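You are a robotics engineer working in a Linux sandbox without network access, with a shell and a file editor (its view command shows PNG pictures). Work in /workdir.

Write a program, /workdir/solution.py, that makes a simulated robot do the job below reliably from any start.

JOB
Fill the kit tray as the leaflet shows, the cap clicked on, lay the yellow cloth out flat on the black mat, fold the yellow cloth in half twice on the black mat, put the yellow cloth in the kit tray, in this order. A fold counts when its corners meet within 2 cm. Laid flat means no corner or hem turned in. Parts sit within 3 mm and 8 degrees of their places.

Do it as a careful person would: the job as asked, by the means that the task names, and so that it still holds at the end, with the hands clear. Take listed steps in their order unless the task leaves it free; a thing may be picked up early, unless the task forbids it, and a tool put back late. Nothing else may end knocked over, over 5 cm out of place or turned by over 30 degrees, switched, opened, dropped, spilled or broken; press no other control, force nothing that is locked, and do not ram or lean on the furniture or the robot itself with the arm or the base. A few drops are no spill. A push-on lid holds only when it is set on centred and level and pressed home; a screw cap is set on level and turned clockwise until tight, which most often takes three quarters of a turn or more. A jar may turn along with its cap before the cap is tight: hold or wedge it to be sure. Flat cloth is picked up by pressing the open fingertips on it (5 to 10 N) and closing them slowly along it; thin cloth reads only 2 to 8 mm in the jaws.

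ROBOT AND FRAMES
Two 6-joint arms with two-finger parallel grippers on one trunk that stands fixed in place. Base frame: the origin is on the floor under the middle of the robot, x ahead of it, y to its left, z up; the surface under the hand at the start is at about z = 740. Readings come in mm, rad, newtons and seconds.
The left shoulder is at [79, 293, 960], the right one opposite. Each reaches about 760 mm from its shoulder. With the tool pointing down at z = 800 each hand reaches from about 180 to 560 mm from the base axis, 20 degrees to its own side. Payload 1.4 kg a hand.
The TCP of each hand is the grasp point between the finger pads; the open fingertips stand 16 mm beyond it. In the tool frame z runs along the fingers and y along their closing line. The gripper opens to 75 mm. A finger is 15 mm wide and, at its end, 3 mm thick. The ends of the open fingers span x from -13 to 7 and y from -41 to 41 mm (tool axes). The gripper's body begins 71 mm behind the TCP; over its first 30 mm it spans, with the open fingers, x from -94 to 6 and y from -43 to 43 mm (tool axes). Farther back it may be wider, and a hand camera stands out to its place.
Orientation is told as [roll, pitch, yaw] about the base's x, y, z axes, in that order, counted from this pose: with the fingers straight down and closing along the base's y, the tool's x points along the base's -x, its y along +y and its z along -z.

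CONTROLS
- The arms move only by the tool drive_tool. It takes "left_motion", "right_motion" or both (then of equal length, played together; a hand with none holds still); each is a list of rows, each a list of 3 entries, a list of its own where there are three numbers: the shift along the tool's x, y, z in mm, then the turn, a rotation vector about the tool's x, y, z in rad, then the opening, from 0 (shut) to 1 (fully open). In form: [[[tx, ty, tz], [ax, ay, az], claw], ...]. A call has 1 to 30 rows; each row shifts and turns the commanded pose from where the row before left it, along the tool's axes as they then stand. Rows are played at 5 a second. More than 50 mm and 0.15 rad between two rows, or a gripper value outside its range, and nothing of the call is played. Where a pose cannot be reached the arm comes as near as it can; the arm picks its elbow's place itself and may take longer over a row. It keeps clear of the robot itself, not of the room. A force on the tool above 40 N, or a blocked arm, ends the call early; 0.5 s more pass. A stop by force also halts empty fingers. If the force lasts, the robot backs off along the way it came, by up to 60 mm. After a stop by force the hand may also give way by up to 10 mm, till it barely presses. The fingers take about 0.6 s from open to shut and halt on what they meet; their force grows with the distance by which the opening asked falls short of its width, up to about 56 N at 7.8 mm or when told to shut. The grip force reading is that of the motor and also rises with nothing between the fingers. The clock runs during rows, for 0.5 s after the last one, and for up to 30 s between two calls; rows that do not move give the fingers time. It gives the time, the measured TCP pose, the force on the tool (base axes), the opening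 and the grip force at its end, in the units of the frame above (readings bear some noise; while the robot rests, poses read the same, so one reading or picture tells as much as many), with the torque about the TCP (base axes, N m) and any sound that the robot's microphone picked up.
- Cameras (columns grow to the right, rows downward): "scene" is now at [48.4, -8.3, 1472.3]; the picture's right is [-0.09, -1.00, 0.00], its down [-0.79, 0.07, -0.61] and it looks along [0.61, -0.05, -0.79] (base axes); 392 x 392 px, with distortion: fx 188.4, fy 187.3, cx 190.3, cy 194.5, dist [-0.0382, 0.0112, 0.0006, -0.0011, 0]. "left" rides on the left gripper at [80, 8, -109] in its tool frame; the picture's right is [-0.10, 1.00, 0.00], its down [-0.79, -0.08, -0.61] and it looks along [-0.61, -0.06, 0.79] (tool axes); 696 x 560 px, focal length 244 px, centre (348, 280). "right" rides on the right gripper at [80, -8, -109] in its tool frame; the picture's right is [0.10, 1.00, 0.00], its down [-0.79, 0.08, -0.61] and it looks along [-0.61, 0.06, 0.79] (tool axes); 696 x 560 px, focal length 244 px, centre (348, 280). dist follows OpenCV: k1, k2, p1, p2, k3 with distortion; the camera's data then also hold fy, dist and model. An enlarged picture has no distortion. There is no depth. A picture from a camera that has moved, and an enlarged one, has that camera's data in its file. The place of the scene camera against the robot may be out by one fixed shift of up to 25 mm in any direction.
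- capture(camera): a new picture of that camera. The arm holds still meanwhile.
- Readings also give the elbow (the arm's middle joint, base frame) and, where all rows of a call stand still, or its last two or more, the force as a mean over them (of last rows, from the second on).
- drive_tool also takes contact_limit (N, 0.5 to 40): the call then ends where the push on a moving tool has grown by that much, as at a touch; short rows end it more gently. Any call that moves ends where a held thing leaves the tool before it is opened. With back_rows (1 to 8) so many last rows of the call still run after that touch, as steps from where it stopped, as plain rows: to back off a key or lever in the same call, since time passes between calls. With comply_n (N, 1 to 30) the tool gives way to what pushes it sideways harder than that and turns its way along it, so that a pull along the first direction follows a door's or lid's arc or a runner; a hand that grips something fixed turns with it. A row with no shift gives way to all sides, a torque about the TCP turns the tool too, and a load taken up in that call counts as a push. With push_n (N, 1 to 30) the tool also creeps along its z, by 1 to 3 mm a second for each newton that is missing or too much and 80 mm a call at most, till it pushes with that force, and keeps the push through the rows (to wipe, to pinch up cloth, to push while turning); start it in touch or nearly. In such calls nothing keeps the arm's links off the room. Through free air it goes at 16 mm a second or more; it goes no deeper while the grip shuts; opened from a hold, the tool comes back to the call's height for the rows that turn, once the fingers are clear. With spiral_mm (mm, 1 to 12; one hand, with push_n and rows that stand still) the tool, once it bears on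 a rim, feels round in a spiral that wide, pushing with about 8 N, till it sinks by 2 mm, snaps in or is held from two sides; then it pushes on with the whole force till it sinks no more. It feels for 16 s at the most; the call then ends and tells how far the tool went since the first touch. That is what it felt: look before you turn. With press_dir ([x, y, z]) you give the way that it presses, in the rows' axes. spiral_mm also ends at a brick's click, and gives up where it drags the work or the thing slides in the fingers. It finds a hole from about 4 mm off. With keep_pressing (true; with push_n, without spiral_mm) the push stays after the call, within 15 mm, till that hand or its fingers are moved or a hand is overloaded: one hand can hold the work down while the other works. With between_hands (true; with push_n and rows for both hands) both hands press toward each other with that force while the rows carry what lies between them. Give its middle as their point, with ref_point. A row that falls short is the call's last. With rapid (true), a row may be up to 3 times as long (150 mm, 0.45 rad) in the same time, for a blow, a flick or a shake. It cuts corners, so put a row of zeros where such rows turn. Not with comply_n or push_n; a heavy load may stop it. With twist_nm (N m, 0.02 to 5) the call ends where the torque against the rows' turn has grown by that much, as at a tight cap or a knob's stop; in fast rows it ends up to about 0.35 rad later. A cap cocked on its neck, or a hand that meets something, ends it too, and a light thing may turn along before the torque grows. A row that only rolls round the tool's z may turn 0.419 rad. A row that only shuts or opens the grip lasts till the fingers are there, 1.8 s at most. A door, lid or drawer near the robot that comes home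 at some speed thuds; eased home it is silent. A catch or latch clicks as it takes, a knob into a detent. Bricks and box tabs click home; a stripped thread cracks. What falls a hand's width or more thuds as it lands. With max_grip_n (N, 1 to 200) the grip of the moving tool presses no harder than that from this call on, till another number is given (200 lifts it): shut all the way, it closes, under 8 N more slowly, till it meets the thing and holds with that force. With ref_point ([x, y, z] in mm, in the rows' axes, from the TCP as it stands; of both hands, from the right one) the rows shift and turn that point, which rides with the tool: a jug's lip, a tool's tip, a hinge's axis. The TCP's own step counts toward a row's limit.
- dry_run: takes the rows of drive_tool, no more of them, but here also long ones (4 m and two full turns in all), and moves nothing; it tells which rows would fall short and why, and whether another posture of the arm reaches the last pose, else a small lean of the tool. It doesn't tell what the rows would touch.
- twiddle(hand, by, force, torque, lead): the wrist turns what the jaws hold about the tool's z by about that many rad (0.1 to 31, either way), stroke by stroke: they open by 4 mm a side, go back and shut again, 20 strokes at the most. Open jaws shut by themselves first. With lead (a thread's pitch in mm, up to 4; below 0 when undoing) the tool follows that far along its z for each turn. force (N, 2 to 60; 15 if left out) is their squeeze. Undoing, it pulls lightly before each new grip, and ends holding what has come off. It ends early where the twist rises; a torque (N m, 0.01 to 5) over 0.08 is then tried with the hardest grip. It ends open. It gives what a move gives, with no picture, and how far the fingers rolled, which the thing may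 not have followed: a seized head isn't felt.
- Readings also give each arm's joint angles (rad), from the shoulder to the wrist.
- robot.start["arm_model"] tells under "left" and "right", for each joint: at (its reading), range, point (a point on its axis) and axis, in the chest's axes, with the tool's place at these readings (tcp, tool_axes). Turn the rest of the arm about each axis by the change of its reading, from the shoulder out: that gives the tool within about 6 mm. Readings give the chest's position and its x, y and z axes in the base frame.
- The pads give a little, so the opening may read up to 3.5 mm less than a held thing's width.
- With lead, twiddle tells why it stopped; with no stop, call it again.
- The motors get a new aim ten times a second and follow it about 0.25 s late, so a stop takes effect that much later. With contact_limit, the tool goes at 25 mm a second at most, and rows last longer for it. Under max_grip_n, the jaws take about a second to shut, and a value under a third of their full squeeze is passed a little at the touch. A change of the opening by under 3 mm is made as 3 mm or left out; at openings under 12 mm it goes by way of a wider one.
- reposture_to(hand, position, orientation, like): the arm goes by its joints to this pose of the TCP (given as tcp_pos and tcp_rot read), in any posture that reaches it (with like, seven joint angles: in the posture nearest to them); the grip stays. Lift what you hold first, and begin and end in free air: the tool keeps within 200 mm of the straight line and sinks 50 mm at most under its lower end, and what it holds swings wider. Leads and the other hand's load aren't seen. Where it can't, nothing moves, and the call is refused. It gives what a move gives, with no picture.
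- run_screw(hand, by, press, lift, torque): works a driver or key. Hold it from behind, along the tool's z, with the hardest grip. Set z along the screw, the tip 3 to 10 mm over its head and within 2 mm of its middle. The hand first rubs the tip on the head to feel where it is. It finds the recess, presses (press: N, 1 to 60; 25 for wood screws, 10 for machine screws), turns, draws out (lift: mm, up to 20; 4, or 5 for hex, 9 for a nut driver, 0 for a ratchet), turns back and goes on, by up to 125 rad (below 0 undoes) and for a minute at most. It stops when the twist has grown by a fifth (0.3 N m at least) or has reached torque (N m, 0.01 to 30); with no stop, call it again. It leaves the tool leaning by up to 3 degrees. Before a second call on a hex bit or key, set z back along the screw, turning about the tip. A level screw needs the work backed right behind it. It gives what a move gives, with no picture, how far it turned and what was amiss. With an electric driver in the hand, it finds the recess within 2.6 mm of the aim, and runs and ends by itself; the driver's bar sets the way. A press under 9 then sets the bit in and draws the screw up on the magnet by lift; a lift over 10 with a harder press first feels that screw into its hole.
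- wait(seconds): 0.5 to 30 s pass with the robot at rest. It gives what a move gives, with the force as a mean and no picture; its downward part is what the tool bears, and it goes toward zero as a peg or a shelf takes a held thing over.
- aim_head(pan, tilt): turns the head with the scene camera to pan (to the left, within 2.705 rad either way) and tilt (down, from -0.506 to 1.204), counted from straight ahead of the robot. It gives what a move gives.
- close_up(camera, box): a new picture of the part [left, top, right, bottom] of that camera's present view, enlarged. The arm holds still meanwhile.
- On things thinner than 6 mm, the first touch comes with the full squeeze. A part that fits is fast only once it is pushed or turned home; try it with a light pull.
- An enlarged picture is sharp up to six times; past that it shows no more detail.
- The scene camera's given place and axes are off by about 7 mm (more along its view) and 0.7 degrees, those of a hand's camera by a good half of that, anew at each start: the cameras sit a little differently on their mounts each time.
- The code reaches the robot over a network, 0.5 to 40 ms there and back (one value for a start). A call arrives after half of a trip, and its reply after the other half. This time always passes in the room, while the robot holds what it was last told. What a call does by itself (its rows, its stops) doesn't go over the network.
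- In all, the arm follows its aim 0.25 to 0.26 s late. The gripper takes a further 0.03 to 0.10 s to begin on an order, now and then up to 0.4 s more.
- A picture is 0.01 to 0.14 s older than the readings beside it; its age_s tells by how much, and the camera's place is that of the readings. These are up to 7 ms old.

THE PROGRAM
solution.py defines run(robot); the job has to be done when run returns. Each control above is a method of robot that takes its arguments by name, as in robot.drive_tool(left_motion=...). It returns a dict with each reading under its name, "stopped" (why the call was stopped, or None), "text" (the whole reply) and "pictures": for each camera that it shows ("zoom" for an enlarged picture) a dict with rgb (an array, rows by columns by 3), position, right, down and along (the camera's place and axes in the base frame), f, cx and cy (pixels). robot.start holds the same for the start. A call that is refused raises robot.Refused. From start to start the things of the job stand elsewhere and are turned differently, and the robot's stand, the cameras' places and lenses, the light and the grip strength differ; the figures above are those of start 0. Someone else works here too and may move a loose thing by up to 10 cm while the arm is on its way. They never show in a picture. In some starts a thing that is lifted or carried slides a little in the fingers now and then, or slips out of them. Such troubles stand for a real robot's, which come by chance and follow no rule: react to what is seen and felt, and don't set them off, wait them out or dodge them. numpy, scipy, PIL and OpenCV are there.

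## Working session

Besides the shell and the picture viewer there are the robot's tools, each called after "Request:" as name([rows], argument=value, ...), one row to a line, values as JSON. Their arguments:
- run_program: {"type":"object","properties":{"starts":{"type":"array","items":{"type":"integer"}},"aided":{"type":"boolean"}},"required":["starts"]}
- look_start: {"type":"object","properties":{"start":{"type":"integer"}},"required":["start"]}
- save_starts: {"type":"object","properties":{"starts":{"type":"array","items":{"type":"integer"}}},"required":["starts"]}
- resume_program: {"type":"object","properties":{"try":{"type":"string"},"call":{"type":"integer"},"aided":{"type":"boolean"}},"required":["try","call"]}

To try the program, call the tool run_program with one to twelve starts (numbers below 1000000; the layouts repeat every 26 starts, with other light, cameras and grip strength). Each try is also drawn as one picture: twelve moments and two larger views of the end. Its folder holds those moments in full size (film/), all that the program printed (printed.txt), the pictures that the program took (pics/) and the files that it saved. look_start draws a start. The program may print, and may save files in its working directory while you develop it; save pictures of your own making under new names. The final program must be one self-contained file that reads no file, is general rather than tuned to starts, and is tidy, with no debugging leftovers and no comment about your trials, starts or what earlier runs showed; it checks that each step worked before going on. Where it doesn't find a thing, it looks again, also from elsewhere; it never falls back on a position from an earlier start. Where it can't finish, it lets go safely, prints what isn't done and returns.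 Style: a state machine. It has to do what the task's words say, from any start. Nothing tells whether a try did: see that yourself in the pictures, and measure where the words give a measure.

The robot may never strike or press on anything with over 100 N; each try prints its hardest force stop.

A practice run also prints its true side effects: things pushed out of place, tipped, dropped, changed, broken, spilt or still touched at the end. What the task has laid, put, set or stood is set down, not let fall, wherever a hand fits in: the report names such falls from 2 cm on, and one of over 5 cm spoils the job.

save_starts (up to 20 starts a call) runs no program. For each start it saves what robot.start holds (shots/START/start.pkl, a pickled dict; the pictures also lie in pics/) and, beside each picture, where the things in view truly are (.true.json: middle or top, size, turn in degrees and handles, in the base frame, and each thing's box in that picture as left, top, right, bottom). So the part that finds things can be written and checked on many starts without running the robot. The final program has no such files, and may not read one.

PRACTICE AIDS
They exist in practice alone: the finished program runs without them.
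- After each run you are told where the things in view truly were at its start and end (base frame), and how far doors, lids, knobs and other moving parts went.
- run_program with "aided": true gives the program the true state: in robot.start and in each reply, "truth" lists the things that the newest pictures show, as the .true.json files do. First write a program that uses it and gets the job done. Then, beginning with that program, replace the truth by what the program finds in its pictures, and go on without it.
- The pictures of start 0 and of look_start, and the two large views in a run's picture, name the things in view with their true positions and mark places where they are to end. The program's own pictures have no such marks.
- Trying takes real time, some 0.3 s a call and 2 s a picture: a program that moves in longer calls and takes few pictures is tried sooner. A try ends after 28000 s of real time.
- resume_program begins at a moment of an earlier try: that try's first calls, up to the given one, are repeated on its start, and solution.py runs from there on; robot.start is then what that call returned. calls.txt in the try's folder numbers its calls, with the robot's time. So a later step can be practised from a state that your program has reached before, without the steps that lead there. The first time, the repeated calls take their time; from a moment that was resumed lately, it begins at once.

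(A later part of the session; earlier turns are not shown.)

```bash
cd /workdir && cat src/00_head.py src/10_geometry.py src/40_tray.py
```

```text
"""Pack the screen care kit: parts into the foam, cap on, cloth flat, folded twice, into the tray.

Lengths are in mm and angles in rad. The world frame is the base frame as the scene camera first
sees the mat in it; both arms and all cameras are calibrated against the mat's edges.
"""
import functools
import itertools

import cv2
import numpy as np
from scipy import ndimage, optimize
from scipy.spatial.transform import Rotation

HANDS = ("left", "right")
TABLE_Z = 740.0
UP = np.array([0.0, 0.0, 1.0])
TOOL_DOWN = np.diag([-1.0, 1.0, -1.0])
FULL_GAP = 75.0
TIP = 16.0                                  # the fingertips stand this far beyond the TCP
MAT_HALF = np.array([155.0, 175.0])         # along the bench's depth and width


class Trouble(Exception):
    """A step could not be done."""


# ---------------------------------------------------------------- geometry

def rot(vector):
    return cv2.Rodrigues(np.asarray(vector, float))[0]


def rotvec(matrix):
    return Rotation.from_matrix(matrix).as_rotvec()


def rot_z(angle):
    return rot([0.0, 0.0, angle])


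def norm(v):
    return np.linalg.norm(v, axis=-1)


def unit(v):
    v = np.asarray(v, float)
    return v / np.maximum(norm(v), 1e-9)[..., None]


def wrap(angle):
    return (angle + np.pi) % (2 * np.pi) - np.pi


def heading(v):
    return float(np.arctan2(v[1], v[0]))


def towards(angle):
    return np.stack([np.cos(angle), np.sin(angle)], -1)


def left_of(v):
    v = np.asarray(v, float)
    return np.stack([-v[..., 1], v[..., 0]], -1)


def cross2(a, b):
    return a[..., 0] * b[..., 1] - a[..., 1] * b[..., 0]


def at(xy, height=0.0):
    """The points at a height above the table over xy."""
    xy = np.asarray(xy, float)[..., :2]
    z = TABLE_Z + np.asarray(height, float)
    shape = np.broadcast_shapes(xy.shape[:-1], z.shape)
    return np.concatenate([np.broadcast_to(xy, shape + (2,)), np.broadcast_to(z, shape)[..., None]], -1)


def hand_axes(yaw, tilt=0.0, lean=None):
    """Tool axes for a hand that faces the heading yaw and tilts its fingers from straight down towards lean."""
    yaw, tilt, lean = np.broadcast_arrays(yaw, tilt, yaw if lean is None else lean)
    angles = np.stack([lean, -tilt, yaw - lean], -1).reshape(-1, 3)
    return Rotation.from_euler("ZYZ", angles).as_matrix().reshape(yaw.shape + (3, 3)) @ TOOL_DOWN


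def grid(*ranges):
    """All combinations of the values, as one flat array for each range."""
    return [values.ravel() for values in np.meshgrid(*ranges, indexing="ij")]


def box_corners(half):
    return np.array([[1, 1], [-1, 1], [-1, -1], [1, -1]]) * np.asarray(half, float)


class Frame:
    """A place and a heading on the table."""

    def __init__(self, xy, yaw):
        self.xy, self.yaw = np.array(xy, float), float(yaw)
        self.axes = np.array([towards(yaw), left_of(towards(yaw))])

    def world(self, local):
        return self.xy + np.asarray(local, float) @ self.axes

    def local(self, xy):
        return (np.asarray(xy, float)[..., :2] - self.xy) @ self.axes.T


def polygon_samples(corners, count, margin=0.03):
    """Points along the sides of a counter-clockwise polygon, with their outward normals."""
    share = np.linspace(margin, 1 - margin, count)[:, None]
    sides = list(zip(corners, np.roll(corners, -1, 0)))
    points = np.vstack([a + (b - a) * share for a, b in sides])
    normals = np.repeat([-left_of(unit(b - a)) for a, b in sides], count, 0)
    return points, normals


# ---------------------------------------------------------------- pictures

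class View:
    """A picture with its camera's pose, and a mask of what the robot hides in it."""

    def __init__(self, picture):
        self.rgb = np.asarray(picture["rgb"], np.float32)
        self.gray = self.rgb.mean(2)
        self.f = float(picture["f"])
        self.centre = np.array([picture["cx"], picture["cy"]]) - 0.5
        self.position = np.array(picture["position"], float)
        axes = np.array([picture["right"], picture["down"], picture["along"]], float).T
        self.axes = Rotation.from_matrix(axes).as_matrix()
        self.hidden = np.zeros(self.gray.shape, np.uint8)

    def balanced(self):
        """The picture without its colour cast."""
        rgb = self.rgb[::4, ::4].reshape(-1, 3) + 1
        plain = rgb[np.ptp(rgb, axis=1) < 0.35 * rgb.max(1)]
        cast = np.median(plain / plain.mean(1, keepdims=True), 0) if len(plain) > len(rgb) / 5 else 1.0
        return (self.rgb / cast).astype(np.float32)

    def project(self, points, pose=None):
        position, axes = pose or (self.position, self.axes)
        local = (np.asarray(points, float) - position) @ axes
        return self.centre + self.f * local[..., :2] / np.maximum(local[..., 2:], 1.0)

    def rays(self, pixels):
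        flat = (np.asarray(pixels, float) - self.centre) / self.f
        return unit(np.concatenate([flat, np.ones_like(flat[..., :1])], -1) @ self.axes.T)

    def on_table(self, pixels, height=0.0):
        rays = self.rays(pixels)
        length = (TABLE_Z + height - self.position[2]) / np.minimum(rays[..., 2], -1e-3)
        return (self.position + rays * length[..., None])[..., :2]

    def sees(self, pixels, border=2):
        rows, columns = self.gray.shape
        u, v = np.rint(np.moveaxis(np.clip(pixels, -9, 9999), -1, 0)).astype(int)
        inside = (u >= border) & (v >= border) & (u < columns - border) & (v < rows - border)
        return inside & (self.hidden[np.clip(v, 0, rows - 1), np.clip(u, 0, columns - 1)] == 0)

    def hide(self, points, margin=0):
        """Mask the convex hull of these points."""
        pixels = np.clip(self.project(points), -4000, 4000)
        hull = cv2.convexHull(np.rint(pixels).astype(np.int32))
        cv2.fillConvexPoly(self.hidden, hull, 1)
        if margin >= 1:
            cv2.polylines(self.hidden, [hull], True, 1, int(2 * margin))


def sample(image, pixels):
    """Bilinear values of an image at pixels of any shape."""
    pixels = np.asarray(pixels, np.float32)
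    flat = pixels.reshape(-1, 2)
    padded = np.zeros((-(-max(len(flat), 1) // 512) * 512, 2), np.float32)
    padded[:len(flat)] = np.clip(flat, -9, 9999)
    values = cv2.remap(image, padded.reshape(-1, 512, 2), None, cv2.INTER_LINEAR,
                       borderMode=cv2.BORDER_REPLICATE)
    return values.reshape((-1,) + image.shape[2:])[:len(flat)].reshape(pixels.shape[:-1] + image.shape[2:])


def pixel_normals(view, points, tangents, outward, pose=None):
    """Pixels of the points of a contour, and its outward normals in the picture."""
    pixels = view.project(points, pose)
    normals = left_of(unit(view.project(points + tangents, pose) - pixels))
    side = np.sign(np.sum(normals * (view.project(points + outward, pose) - pixels), -1))
    return pixels, normals * side[:, None]


def level_contour(xy, outward, height=0.0):
    """Points, tangents and outward directions of a contour that lies level."""
    return at(xy, height), at(left_of(outward), -TABLE_Z), at(outward, -TABLE_Z)


def find_steps(image, pixels, normals, reach, accept):
    """Where the image steps most along each normal; accept(inner, outer) is 1 for rises and -1 for falls that count."""
    span = 6
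    offsets = np.arange(-reach - span / 2, reach + span / 2 + 0.1, 0.5)
    profile = sample(image, pixels[:, None] + offsets[:, None] * normals[:, None])
    inner, outer = profile[:, :-2 * span], profile[:, 2 * span:]
    slope = ndimage.gaussian_filter1d(profile, 1.5, axis=1, order=1)[:, span:-span]
    slope = slope * accept(inner, outer) / (1 + (offsets[span:-span] / (1.5 * reach)) ** 2)
    best = slope.argmax(1)
    rows = np.arange(len(best))
    window = profile[rows[:, None], best[:, None] + np.arange(2 * span + 1)]
    rise = window[:, -1:] - window[:, :1] + 1e-6
    below = np.clip((window[:, -1:] - window) / rise, 0, 1).sum(1) - 0.5
    return pixels + (offsets[best] + 0.5 * below)[:, None] * normals, slope[rows, best] > 0


def dark_to_light(inner, outer):
    return (inner < 0.68 * outer) & (outer - inner > 20) & (inner < 115)


def robust_fit(misfit, start, sigma, scale, steps=3, noise=1.0):
    """Gauss-Newton fit with Cauchy weights and a prior round zero; also gives the data's information."""
    x, sigma = np.array(start, float), np.asarray(sigma, float)
    information = np.zeros((len(x), len(x)))
    for _ in range(steps):
        error = misfit(x)
        slope = np.array([(misfit(x + d) - error) / d.sum() for d in np.diag(sigma * 1e-3)]).T
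        weighted = slope.T / (1 + (error / scale) ** 2) / noise ** 2
        information = weighted @ slope
        x -= np.linalg.solve(information + np.diag(sigma ** -2.0), weighted @ error + x / sigma ** 2)
    return x, information


def shifted(pose, twist):
    return pose[0] + twist[:3], rot(twist[3:]) @ pose[1]


def twist_between(start, end):
    return np.r_[end[0] - start[0], cv2.Rodrigues(end[1] @ start[1].T)[0].ravel()]


def fit_to_mat(view, mat, slack, guess=None):
    """The camera pose in which the mat's edges fit the picture, its information, and how well they fit."""
    points, tangents, outward = level_contour(*polygon_samples(mat.world(box_corners(MAT_HALF)), 50))
    pose = (view.position, view.axes)
    twist = np.zeros(6) if guess is None else guess
    sigma = np.r_[[300.0] * 3, [1.0] * 3] * slack
    reach = slack * view.f * 1.5
    while True:
        reach = max(reach, 2.5)
        pixels, normals = pixel_normals(view, points, tangents, outward, shifted(pose, twist))
        hits, good = find_steps(view.gray, pixels, normals, reach, dark_to_light)
        good &= view.sees(pixels, 4) & view.sees(hits, 4)

        def misfit(x):
            return np.sum((view.project(points[good], shifted(pose, x)) - hits[good]) * normals[good], -1)

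        twist, information = robust_fit(misfit, twist, sigma, reach / 7, noise=0.5)
        if reach <= 2.5:
            fitting = np.zeros(len(points), bool)
            fitting[good] = np.abs(misfit(twist)) < 0.7
            return shifted(pose, twist), information, fitting.reshape(4, -1).sum(1)
        reach /= 2


def fit_contour(view, image, contour, sigma, reach, accept):
    """The values x, near zero, for which contour(x) lies where the image rises outwards, and the share that fits.

    The search begins reach mm to either side of the contour."""
    x = np.zeros(len(sigma))
    scale = view.f / norm(contour(x)[0].mean(0) - view.position)
    reach, finest = reach * scale, max(2.0, 0.8 * scale)
    while True:
        reach = max(reach, finest)
        pixels, normals = pixel_normals(view, *contour(x))
        hits, good = find_steps(image, pixels, normals, reach, accept)
        seen = view.sees(pixels, 4)
        good &= seen & view.sees(hits, 4)

        def misfit(values):
            return np.sum((view.project(contour(values)[0][good]) - hits[good]) * normals[good], -1)

        x = robust_fit(misfit, x, sigma, reach / 5, noise=finest / 2)[0]
        if reach <= finest:
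            return x, np.sum(np.abs(misfit(x)) < finest / 2) / max(seen.sum(), len(seen) / 3)
        reach /= 2


def find_mat(view):
    """The mat's frame from one picture: x runs away from the robot across the bench."""
    cell = 4.0
    cells = np.stack(np.meshgrid(np.arange(-60, 900, cell), np.arange(-800, 800, cell), indexing="ij"), -1)
    pixels = view.project(at(cells))
    shade = np.log(sample(view.gray, pixels) + 5)
    seen = view.sees(pixels)
    if seen.sum() < 5000:
        return None
    light = np.percentile(shade[seen], 85)
    darkness = (np.clip((light - shade - 0.6) / 0.25, -1, 1) * seen).astype(np.float32)
    offsets = np.stack(np.meshgrid(*[np.arange(-64, 65) * cell] * 2, indexing="ij"), -1)
    best = (-np.inf, None)
    for yaw in np.radians(np.arange(-90, 90, 2)):
        beyond = (np.abs(Frame([0, 0], yaw).local(offsets)) - MAT_HALF).max(-1)
        bands = [(beyond < 0, 0.5), ((beyond > -14) & (beyond < 0), 0.5), ((beyond > 0) & (beyond < 14), -1.0)]
        kernel = sum(band * weight / band.sum() for band, weight in bands).astype(np.float32)
        score = cv2.filter2D(darkness, -1, kernel, borderType=cv2.BORDER_CONSTANT)
        index = np.unravel_index(score.argmax(), score.shape)
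        if score[index] > best[0]:
            best = (score[index], Frame(cells[index], yaw))
    return best[1] if best[0] > 0.9 else None



# ---------------------------------------------------------------- seeing the tray

class Tray(Frame):
    """The kit tray; its y runs from the bed towards the foam strip, and the spray's hole lies towards its x."""

    HALF = np.array([95.0, 125.0])
    FLOOR, FOAM, RIM = 4.0, 29.0, 30.0
    HOLES = {"spray": (55.0, 16.7), "brush": (-3.0, 11.1), "tube": (-57.5, 13.6)}      # x and radius

    @property
    def bed(self):
        return Frame(self.world([0, -31]), self.yaw)

    def hole(self, name):
        return self.world([self.HOLES[name][0], 90.0])

    def foam_corners(self):
        return at(self.world([0, 90] + box_corners([98, 38])), self.FOAM)

    def hull(self):
        return np.vstack([at(self.world(box_corners(self.HALF)), height) for height in (0, self.RIM)])

    def obstacles(self):
        boxes = {"bed": ([0, -31], [90, 89], self.RIM), "foam": ([0, 92], [95, 33], self.RIM),
                 "near rim": ([-92, 0], [3, 125], 14), "far rim": ([92, 0], [3, 125], 14), "end rim": ([0, -122], [95, 3], 14)}
        return {name: (Frame(self.world(middle), self.yaw), np.array(half, float), height)
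                for name, (middle, half, height) in boxes.items()}

    def fitted(self, view, reach=8.0, rise=0.5):
        """The tray as the foam's edges and holes show it, how much higher they seem, and the share that fits."""
        edge, outward = polygon_samples([0, 90] + box_corners([90, 30]), 24, 0.08)
        open_side = outward[:, 1] < -0.5
        heights = np.where(open_side & (self.local(view.position)[1] < 60), self.FLOOR, self.FOAM)
        for x, radius in self.HOLES.values():
            ring = towards(heading([x, 90] - self.local(view.position)) + np.linspace(-1.3, 1.3, 14))
            edge, outward = np.vstack([edge, [x, 90] + ring * radius]), np.vstack([outward, ring])
            heights = np.r_[heights, np.full(len(ring), self.FOAM)]

        def moved(x):
            yaw = self.yaw + x[2]
            return Tray(self.world([0, 90]) + x[:2] - left_of(towards(yaw)) * 90, yaw)

        def contour(x):
            return level_contour(moved(x).world(edge), outward @ moved(x).axes, heights + x[3])

        x, share = fit_contour(view, np.log(view.gray + 5), contour, [reach, reach, reach / 60, rise], reach,
                               lambda inner, outer: (outer - inner > 0.15) & (inner < 4.8))
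        return moved(x), x[3], share


def find_tray(view, mat):
    """The tray, from the dark foam strip beside its light bed, or None."""
    cell = 4.0
    cells = mat.world(np.stack(np.meshgrid(np.arange(-260, 420, cell), np.arange(-400, 640, cell), indexing="ij"), -1))
    pixels = view.project(at(cells, Tray.FOAM))
    shade, seen = np.log(sample(view.gray, pixels) + 5), view.sees(pixels)
    if seen.sum() < 2000:
        return None
    darkness = (np.clip((np.percentile(shade[seen], 85) - shade - 0.6) / 0.25, -1, 1) * seen).astype(np.float32)
    offsets = np.stack(np.meshgrid(*[np.arange(-34, 35) * cell] * 2, indexing="ij"), -1)
    best = (-np.inf, None)
    for yaw in np.radians(np.arange(-180, 180, 4)):
        local = Frame([0, 0], yaw).local(offsets)
        beyond = (np.abs(local) - [90, 30]).max(-1)
        bed = (np.abs(local - [0, -70]) < [75, 22]).all(-1)
        bands = [(beyond < -2, 1.0), ((beyond > 2) & (beyond < 9), -0.7), (bed, -0.3)]
        kernel = sum(band * weight / band.sum() for band, weight in bands).astype(np.float32)
        score = cv2.filter2D(darkness, -1, kernel, borderType=cv2.BORDER_CONSTANT) * (mat.local(cells)[..., 0] < 300)
        index = np.unravel_index(score.argmax(), score.shape)
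        if score[index] > best[0]:
            best = (score[index], Frame(cells[index], mat.yaw + yaw))
    score, foam = best
    trays = [Tray(foam.world([0, -90 * sense]), foam.yaw + np.pi * (sense < 0)).fitted(view, 10) for sense in (1, -1)]
    tray, _, share = max(trays, key=lambda fit: fit[2])
    return tray if score > 1.0 and share > 0.4 else None


# ---------------------------------------------------------------- seeing the parts

def blueness(rgb):
    return (rgb[..., 2] - rgb[..., 0]) / (rgb.mean(-1) + 20) / 0.6


def greenness(rgb):
    return (rgb[..., 1] - np.maximum(rgb[..., 0], rgb[..., 2])) / (rgb.mean(-1) + 20) / 0.65


def redness(rgb):
    return (rgb[..., 0] - 1.5 * np.maximum(rgb[..., 1], rgb[..., 2])) / (rgb.mean(-1) + 20) / 0.85


class Part:
    """A round part. Its pose is the middle of its foot and its axis; bands are the heights that have its colour."""

    LIKELY = 0.5

    def __init__(self, name, radius, height, colour, bands):
        self.name, self.radius, self.height, self.colour, self.bands = name, radius, height, colour, bands

    def tone(self, view):
        return self.colour(view.balanced)

    def surface(self, eye, foot, axis, heights, shares, out=0.0):
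        """Points on the side that faces the eye, and the normals there; a share of 1 or -1 is on its outline."""
        foot, axis = foot[..., None, :], axis[..., None, :]
        towards_eye = eye - foot - axis * np.sum((eye - foot) * axis, -1, keepdims=True)
        angle = np.arccos(np.minimum(self.radius / norm(towards_eye), 1))[..., None] * shares[:, None]
        normals = np.cos(angle) * unit(towards_eye) + np.sin(angle) * np.cross(axis, unit(towards_eye))
        return foot + axis * heights[:, None] + normals * (self.radius + out), normals

    def contour(self, eye, foot, axis):
        """Points round the coloured bands, with tangents and outward directions."""
        pieces = []
        for low, high in self.bands:
            points, normals = self.surface(eye, foot, axis, *grid(np.arange(low + 2, high - 1, 2.0), [-1, 1]))
            pieces.append((points, 0 * points + axis, normals))
            for height, sense in ((low, -1), (high, 1))[:1 + (low == 0)]:
                points, normals = self.surface(eye, foot, axis, *grid([height], np.linspace(-0.75, 0.75, 12)))
                pieces.append((points, np.cross(axis, normals), 0 * points + axis * sense))
        return [np.vstack(values) for values in zip(*pieces)]

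    def hull(self, foot, axis):
        across = np.linalg.svd(axis[None])[2][1:]
        return np.vstack([foot + axis * height + box_corners([self.radius + 2] * 2) @ across for height in (-1, self.height + 1)])

    def balls(self, foot, axis):
        heights = np.linspace(self.radius - 4, self.height - self.radius + 4, 4)
        return np.c_[foot + axis * heights[:, None], np.full(4, self.radius + 2)]

    def obstacle(self, foot, axis):
        middle, length = foot + axis * self.height / 2, self.height / 2 * norm(axis[:2])
        top = max(foot[2], foot[2] + axis[2] * self.height) + self.radius * norm(axis[:2])
        return Frame(middle[:2], heading(axis)), np.array([max(length, self.radius), self.radius]), top - TABLE_Z

    def scores(self, view, feet, axes):
        """How well the picture shows the part at each of these poses, from 0 to 1."""
        low, high = self.bands[0]
        probes = [(grid(np.r_[np.concatenate([np.linspace(a + 3, b - 3, 4) for a, b in self.bands])], [-0.45, 0, 0.45]), 0, 1),
                  (grid(np.linspace(low + 5, high - 5, 3), [-1, 1]), 5, -0.6), (grid([low - 7, high + 7], [-0.3, 0.3]), 0, -0.6)]
        image, total = np.clip(self.tone(view) * 2.5 - 0.6, 0, 1).astype(np.float32), 0
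        for (heights, shares), out, weight in probes:
            pixels = view.project(self.surface(view.position, feet, axes, heights, shares, out)[0])
            total = total + weight * (sample(image, pixels) * view.sees(pixels)).mean(-1)
        return total

    def guesses(self, view):
        """Poses, standing and lying, that put the first band on the pixels of the part's colour."""
        pixels = np.argwhere((self.tone(view) > 0.5) & (view.hidden == 0))[:, ::-1]
        pixels, middle = pixels[::len(pixels) // 1500 + 1], np.mean(self.bands[0])
        standing = view.on_table(pixels, middle)
        standing = at(standing + unit(standing - view.position[:2]) * self.radius)
        axes = at(towards(np.arange(24) * np.pi / 12), -TABLE_Z)
        lying = at(view.on_table(pixels[::2], self.radius), self.radius)[:, None] - axes * middle
        return (np.vstack([standing, lying.reshape(-1, 3)]),
                np.vstack([0 * standing + UP, np.broadcast_to(axes, lying.shape).reshape(-1, 3)]))

    def fit(self, view, pose, sigma, reach):
        """The pose to which the part's contour leads; pose(x) gives the foot and the axis. Also the share that fits."""
        x, share = fit_contour(view, -self.tone(view), lambda x: self.contour(view.position, *pose(x)), sigma, reach, self.is_edge)
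        return pose(x), share

    @staticmethod
    def is_edge(inner, outer):
        return (inner < -0.35) & (outer > 0.7 * inner)

    def find(self, view, allowed):
        """The part's pose on the bench, where allowed(xy) is true, or None."""
        feet, axes = self.guesses(view)
        feet, axes = feet[allowed(feet[:, :2])], axes[allowed(feet[:, :2])]
        if len(feet) == 0:
            return None
        scores = self.scores(view, feet, axes) - 0.05 * (axes[:, 2] < 0.5)
        fits = []
        for choice in (axes[:, 2] > 0.5, axes[:, 2] < 0.5):
            best = np.argmax(np.where(choice, scores, -1))
            if choice[best] and scores[best] > max(self.LIKELY, scores.max() - 0.2):
                foot, axis = feet[best], axes[best]
                pose, share = self.fit(view, lambda x: (foot + x[:3], rot_z(x[3]) @ axis), [6, 6, 0.5, 0.2], 5)
                fits.append((share + 0.1 * axis[2], pose))
        share, pose = max(fits, key=lambda fit: fit[0], default=(0, None))
        return pose if share > 0.35 else None


class WhitePart(Part):
    """A plain white cylinder, known by its outline alone."""

    LIKELY = 0.74

    def __init__(self, name, radius, height):
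        super().__init__(name, radius, height, None, None)

    def tone(self, view):
        return np.log(cv2.GaussianBlur(view.gray, (0, 0), max(0.5, view.f / 700)) + 5)

    def outline(self, eye, feet, axes, count):
        """Points and outward directions round the end that faces the eye, along the sides and round the far end."""
        near = np.sum((eye - feet) * axes, -1)[..., None, None] > self.height / 2
        sides, normals = self.surface(eye, feet, axes, np.zeros(3), np.array([0.0, 1.0, -1.0]))
        front, axes = normals[..., :1, :], axes[..., None, :]
        angles = np.r_[np.linspace(-np.pi, np.pi, 2 * count, endpoint=False), np.linspace(-1, 1, count // 2)][:, None]
        rings = np.cos(angles) * front + np.sin(angles) * np.cross(axes, front)
        heights = self.height * np.where(np.arange(len(angles))[:, None] < 2 * count, near, ~near)
        steps = np.repeat(np.linspace(3, self.height - 3, count // 2), 2)[:, None]
        pick = [1, 2] * (count // 2)
        points = [feet[..., None, :] + axes * heights + rings * (self.radius - 0.2), sides[..., pick, :] + axes * steps]
        return np.concatenate(points, -2), np.concatenate([rings, normals[..., pick, :]], -2)

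    def contour(self, eye, foot, axis):
        points, outward = self.outline(eye, foot, axis, 16)
        return points, np.where(np.arange(len(points))[:, None] < 40, np.cross(axis, outward), axis), outward

    @staticmethod
    def is_edge(inner, outer):
        return np.sign(outer - inner) * (np.abs(outer - inner) > 0.025)

    def guesses(self, view):
        light = (view.gray > 0.5 * np.percentile(view.gray, 90)) & (np.ptp(view.balanced, axis=-1) < 0.3 * view.gray)
        pixels = np.argwhere(light & (view.hidden == 0))[:, ::-1]
        tops = at(np.unique(np.rint(view.on_table(pixels, self.height) / 1.5), axis=0) * 1.5, self.height)
        inner, outer = (sample(self.tone(view), view.project(tops[:, None] + at(towards(np.arange(10) * np.pi / 5) * radius, -TABLE_Z)))
                        for radius in (self.radius - 2.5, self.radius + 2.5))
        disc = np.clip(np.abs(inner - outer) / 0.05, 0, 1).mean(1) - 3 * inner.std(1)
        feet = at(tops[np.argsort(-disc)[:1500]])
        return feet, 0 * feet + UP

    def scores(self, view, feet, axes):
        points, outward = self.outline(view.position, feet, axes, 8)
        pixels = [view.project(points + outward * step) for step in (-2.0, 2.0)]
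        inner, outer = (sample(self.tone(view), values) for values in pixels)
        edges = np.clip(np.maximum(inner - outer, 0.5 * (outer - inner)) / 0.06, 0, 1) * view.sees(pixels[0])
        return edges.mean(1) - 2 * inner[:, :16].std(1)


SPRAY = Part("spray", 16.0, 87.0, blueness, [(0.0, 27.5), (55.7, 63.0)])
TUBE = Part("tube", 12.6, 66.0, greenness, [(0.0, 55.5)])
BRUSH = Part("brush", 10.2, 72.0, redness, [(0.0, 42.7)])
CAP = WhitePart("cap", 12.4, 26.0)
PARTS = (SPRAY, TUBE, BRUSH, CAP)
CAP_SEAT = 67.0                             # the height of the cap's rim on the spray
```

```bash
cd /workdir && cat src/20_arm.py
```

```text
# ---------------------------------------------------------------- one arm

class Arm:
    """An arm's kinematics, with the errors of its readings as they are learnt from pictures."""

    # Joint offsets, give of the joints under the hand's weight, the arm's mount, the camera's mount.
    USUAL = np.r_[np.zeros(6), 0, 0.02, 0.03, 0.11, 0.11, 0, np.zeros(12)]
    SPREAD = np.r_[0.015, 0.015, 0.025, 0.05, 0.03, 0.07, 1e-4, 0.015, 0.02, 0.04, 0.05, 0.03,
                   20, 20, 8, 0.015, 0.02, 0.02, 5, 4, 5, 0.008, 0.008, 0.008]
    PLAY = np.r_[[0.8] * 3, [0.002] * 3]
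    STIFFNESS = np.array([80, 80, 80, 20, 20, 20]) * 1000.0
    # Balls (x, y, z, radius in the tool's axes) that cover the hand behind its fingertips, and its camera.
    HAND = np.array([[-20, -20, -45, 26], [-20, 20, -45, 26], [-18, -24, -88, 30], [-18, 24, -88, 30],
                     [-68, -24, -88, 30], [-68, 24, -88, 30], [-44, 0, -130, 38], [-44, 0, -170, 38], [-44, 0, -225, 40],
                     [10, 0, -135, 16], [45, 0, -125, 16], [86, 0, -116, 26]], float)
    FINGER = np.array([[-9, 2, 10, 7], [1, 2, 10, 7], [-16, 4, -8, 9], [-1, 4, -8, 9], [-25, 6, -28, 11], [-4, 6, -28, 11],
                       [-34, 9, -50, 15], [-8, 9, -50, 15]], float)

    def __init__(self, name, start):
        model = start["arm_model"][name]
        self.name, self.side = name, 1 if name == "left" else -1
        self.joints = [i for i, axis in enumerate(model["axis"]) if any(axis)]
        chest = np.array(start["chest position"], float)
        self.axis = unit(np.array(model["axis"])[self.joints])
        self.point = np.array(model["point"])[self.joints] + chest
        self.home = np.array(model["at"])[self.joints]
        self.limits = np.array(model["range"])[self.joints]
        self.rest = (np.array(model["tcp"]) + chest, Rotation.from_matrix(np.array(model["tool_axes"]).T).as_matrix())
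        self.base = self.point[0, :2]
        self.measure_links()
        self.error = self.USUAL.copy()
        self.doubt = np.diag(self.SPREAD ** 2)
        self.sightings, self.tip_rays = [], None
        self.q = self.home.copy()
        self.update(start)
        self.lens = View(start["pictures"][name])
        position, axes = self.reading
        self.mount = (axes.T @ (self.lens.position - position), axes.T @ self.lens.axes)
        self.friction = np.array([3.0, 11.0, 7.0, 5.0, 6.0, 4.0]) / 1000
        self.claw = self.gap / FULL_GAP
        self.load = np.empty((0, 4))
        self.rest_here()

    def rest_here(self):
        """Go on from where the hand is; the robot's own commanded pose is then known only roughly."""
        self.aim, self.lead = self.q.copy(), np.zeros(6)
        self.command, self.in_step = self.reading, False

    def row_to(self, q, claw):
        """The next row for drive_tool; it leads each moving joint by as much as its friction holds it back."""
        moved = q - self.aim
        self.lead = self.lead + np.minimum(np.abs(moved) / 0.004, 1) * (self.friction * np.sign(moved) - self.lead)
        self.aim, self.claw = q, float(np.clip(claw, 0, 1))
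        step = twist_between(self.command, self.chain(np.clip(q + self.lead, *self.limits.T))[:2])
        step = step / max(1, norm(step[:3]) / 48, norm(step[3:]) / 0.145)
        axes, self.command = self.command[1], shifted(self.command, step)
        return [(step[:3] @ axes).tolist(), (step[3:] @ axes).tolist(), self.claw]

    def give(self, q, force):
        """How far the joints' aims must lie beyond a touch at q for the hand to push with this force."""
        position, _, axes, points = self.true_chain(q)
        return np.cross(axes, position - points) @ force / self.STIFFNESS

    def measure_links(self):
        position, tool = self.rest
        wrist = self.point[5] + self.axis[5] * ((self.point[4] - self.point[5]) @ self.axis[5])
        self.wrist = (wrist - position) @ tool
        self.lengths = norm(np.diff(np.vstack([self.point[1:4], wrist]), axis=0))
        self.home_angles = self.link_angles(position, tool)[0]
        nudged = [self.link_angles(*self.chain(q)[:2])[0] for q in self.home + 0.05 * np.eye(6)]
        self.senses = np.sign(np.diag(wrap(nudged - self.home_angles)))

    def update(self, reply):
        name = self.name
        axes = Rotation.from_euler("xyz", reply[name + "_tcp_rot"]).as_matrix() @ TOOL_DOWN
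        self.reading = (np.array(reply[name + "_tcp_pos"], float), axes)
        self.q = self.solve(self.reading, np.array(reply[name + "_joint angles"])[self.joints], self.chain)[0]
        self.gap = float(reply[name + "_finger_gap"])
        self.force = np.array(reply[name + "_contact_force"], float)

    def chain(self, q):
        """TCP, tool axes, joint axes and joint points as the robot itself reckons them."""
        turn, shift = np.eye(3), np.zeros(3)
        axes, points = np.empty((6, 3)), np.empty((6, 3))
        for i, angle in enumerate(q - self.home):
            axes[i], points[i] = turn @ self.axis[i], turn @ self.point[i] + shift
            turn = turn @ rot(self.axis[i] * angle)
            shift = points[i] - turn @ self.point[i]
        return turn @ self.rest[0] + shift, turn @ self.rest[1], axes, points

    def levers(self, q):
        position, tool, axes, points = self.chain(q)
        arms = (position + tool @ [-25, 0, -130] - points) / 1000
        return axes[:, 1] * arms[:, 0] - axes[:, 0] * arms[:, 1]

    def true_chain(self, q):
        """The same in the world, where they truly are."""
        e = self.error
        position, tool, axes, points = self.chain(q + e[:6] + e[6:12] * self.levers(q))
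        turn, pivot = rot(e[15:18]), self.point[0]
        return (turn @ (position - pivot) + pivot + e[12:15], turn @ tool, axes @ turn.T,
                (points - pivot) @ turn.T + pivot + e[12:15])

    def solve(self, pose, q, chain):
        """Joint angles near q for a pose, and whether they reach it."""
        weight = np.array([1, 1, 1, 200, 200, 200.0])
        for _ in range(25):
            position, tool, axes, points = chain(q)
            miss = twist_between((position, tool), pose) * weight
            if np.abs(miss).max() < 0.05:
                return q, True
            slope = np.vstack([np.cross(axes, position - points).T, axes.T]) * weight[:, None]
            step = np.linalg.solve(slope.T @ slope + 20 * np.eye(6), slope.T @ miss)
            moved = np.clip(q + step / max(1, np.abs(step).max() / 0.5), *self.limits.T)
            if np.abs(moved - q).max() < 2e-4:
                return moved, np.abs(miss).max() < 0.3
            q = moved
        return q, False

    def link_angles(self, position, tool):
        """The angles that the links make for any number of poses, and whether the arm is long enough."""
        wrist = position + tool @ self.wrist - self.point[0]
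        azimuth = np.arctan2(wrist[..., 1], wrist[..., 0])
        out = np.stack([np.cos(azimuth), np.sin(azimuth), 0 * azimuth], -1)
        across = np.cross(UP, out)
        fingers = tool[..., 2]
        bend = np.sum(fingers * across, -1)
        hand = unit(fingers - bend[..., None] * across)
        hinge = np.cross(across, hand)
        upper, fore, palm = self.lengths
        span = wrist - palm * hand + self.point[0] - self.point[1, 2] * UP
        span = np.sum((span - np.r_[self.base, 0]) * out, -1) - norm(self.point[1, :2] - self.base), span[..., 2]
        cosine = (span[0] ** 2 + span[1] ** 2 - upper ** 2 - fore ** 2) / (2 * upper * fore)
        elbow = np.arccos(np.clip(cosine, -1, 1))
        shoulder = np.arctan2(*span) - np.arctan2(fore * np.sin(elbow), upper + fore * np.cos(elbow))
        pitch = np.arctan2(np.sum(hand * out, -1), hand[..., 2]) - shoulder - elbow
        roll = np.arctan2(-np.sum(hinge * tool[..., 1], -1), np.sum(hinge * tool[..., 0], -1))
        return np.stack([azimuth, shoulder, elbow, pitch, np.arcsin(np.clip(bend, -1, 1)), roll], -1), np.abs(cosine) < 1

    def rough_joints(self, position, tool):
        """Joint readings, to a degree or so, for any number of true poses, and the room that they leave."""
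        turn = rot(self.error[15:18])
        position = (position - self.point[0] - self.error[12:15]) @ turn + self.point[0]
        angles, within = self.link_angles(position, turn.T @ tool)
        q = self.home + self.senses * wrap(angles - self.home_angles) - self.error[:6]
        return q, np.where(within, self.room(q), -1.0)

    def reach(self, pose, margin=0.06):
        """Joint readings that truly give this pose with room to spare, or None."""
        q, room = self.rough_joints(*pose)
        if room < margin - 0.1:
            return None
        q, reached = self.solve(pose, np.clip(q, *self.limits.T), self.true_chain)
        return q if reached and self.room(q) >= margin else None

    def room(self, q):
        """How far the joints are from their ends, and the elbow from being stretched."""
        ends = np.minimum(q - self.limits[:, 0], self.limits[:, 1] - q)
        return np.minimum(ends.min(-1), q[..., 2] - 0.3)

    @property
    def pose(self):
        return self.true_chain(self.q)[:2]

    @property
    def goal(self):
        """Where the hand was last sent."""
        return self.true_chain(self.aim)[:2]

    @property
    def camera_mount(self):
        return shifted(self.mount, self.error[18:])

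    def camera(self, pose):
        position, axes = self.camera_mount
        return pose[0] + pose[1] @ position, pose[1] @ axes

    def joints_in(self, view):
        """The joint readings at which a picture of this hand's camera was taken."""
        axes = view.axes @ self.mount[1].T
        return self.solve((view.position - axes @ self.mount[0], axes), self.q, self.chain)[0]

    def camera_slope(self, q):
        """The camera's pose, and how it changes with each of the errors."""
        position, tool, axes, points = self.true_chain(q)
        camera = self.camera((position, tool))
        joints = np.vstack([np.cross(axes, camera[0] - points).T, axes.T])
        base = np.eye(6)
        base[:3, 3:] = np.cross(np.eye(3), camera[0] - points[0]).T
        return camera, np.hstack([joints, joints * self.levers(q), base, np.kron(np.eye(2), tool)])

    def slack(self, q):
        """About how far, as an angle, the camera may be from where it is reckoned."""
        slope = self.camera_slope(q)[1]
        spread = np.sqrt(np.diag(slope @ self.doubt @ slope.T) + self.PLAY ** 2)
        return max(norm(spread[:3]) / 300, norm(spread[3:]))

    def learn(self, q, camera, information):
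        play = np.diag(self.PLAY ** 2)
        self.sightings.append((q, camera, np.linalg.solve(np.eye(6) + information @ play, information)))
        self.refit()

    def refit(self):
        for _ in range(3):
            normal = np.diag(self.SPREAD ** -2.0)
            pull = normal @ (self.USUAL - self.error)
            for q, camera, information in self.sightings:
                reckoned, slope = self.camera_slope(q)
                miss = twist_between(reckoned, camera)
                weighted = slope.T @ information / (1 + miss @ information @ miss / 30)
                normal, pull = normal + weighted @ slope, pull + weighted @ miss
            if self.tip_rays is not None:
                miss = self.tip_misfit(self.error[18:])
                slope = np.zeros((len(miss), len(self.error)))
                slope[:, 18:] = np.array([(self.tip_misfit(self.error[18:] + d) - miss) / 1e-4
                                          for d in np.eye(6) * 1e-4]).T
                normal, pull = normal + slope.T @ slope, pull - slope.T @ miss
            self.doubt = np.linalg.inv(normal)
            self.error = self.error + self.doubt @ pull

    def tip_directions(self, twist):
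        """Where the open fingertips' near corners lie for a camera that sits off its mount by twist."""
        position, axes = shifted(self.mount, twist)
        local = (np.array([[6.0, -38.7, TIP], [6.0, 38.7, TIP]]) - position) @ axes
        return local[:, :2] / local[:, 2:]

    def tip_misfit(self, twist):
        return (self.tip_directions(twist) - self.tip_rays).ravel() / 0.001

    def fingers(self, gap):
        """Corner points, in the tool's axes, of the two fingers and of the gripper's body."""
        finger = np.array([[6, 0, TIP], [6, 3, TIP], [-13, 0, TIP], [-13, 3, TIP],
                           [8, 0, -62], [8, 20, -62], [-50, 0, -62], [-50, 20, -62]]) + [0, gap / 2, 0]
        body = np.array(list(itertools.product([8, -94], [-58, 58], [-62, -135])), float)
        return finger, finger * [1, -1, 1], body

    def outline(self, pose, gap=FULL_GAP):
        """Points on the fingers, the gripper's body and the camera, in the world."""
        camera = self.mount[0] + np.array(list(itertools.product([-22, 22], repeat=3)))
        return pose[0] + np.vstack(self.fingers(gap) + (camera,)) @ pose[1].T

    def hulls(self):
        """Point sets whose convex hulls cover the whole arm as it stands."""
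        position, tool, _, points = self.true_chain(self.q)
        cube = np.array(list(itertools.product([-1, 1], repeat=3)), float)
        hulls = [position + part @ tool.T for part in self.fingers(self.gap)]
        mount = position + tool @ [-10, 0, -125]
        links = [(points[0], points[1], 50), (points[1], points[2], 42), (points[2], points[3], 50),
                 (points[3], points[4], 42), (points[4], position + tool @ [-44, 0, -100], 32),
                 (mount, position + tool @ self.mount[0], 20)]
        return hulls + [np.vstack([a + cube * size, b + cube * size]) for a, b, size in links]

    @classmethod
    def hand_balls(cls, gap):
        """Like HAND, with the fingers as they stand at this gap."""
        finger = cls.FINGER + [0, gap / 2, 0, 0]
        return np.vstack([finger, finger * [1, -1, 1, 1], cls.HAND[2:]])

    def balls(self, q, gap=None):
        """Centres and radii of balls that cover the arm; they fit the fingers closely if their gap is given."""
        position, tool, _, points = self.true_chain(q)
        links = np.vstack([np.linspace(points[1], points[2], 5), np.linspace(points[2], points[3], 7)[1:], points[4]])
        hand = np.vstack([self.HAND, [0, 0, 0, 25]]) if gap is None else self.hand_balls(gap)
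        return (np.vstack([links, position + hand[:, :3] @ tool.T]), np.r_[np.full(len(links) - 1, 42.0), 50, hand[:, 3]])


def ball_gap(first, second):
    return (norm(first[0][:, None] - second[0]) - first[1][:, None] - second[1]).min()
```

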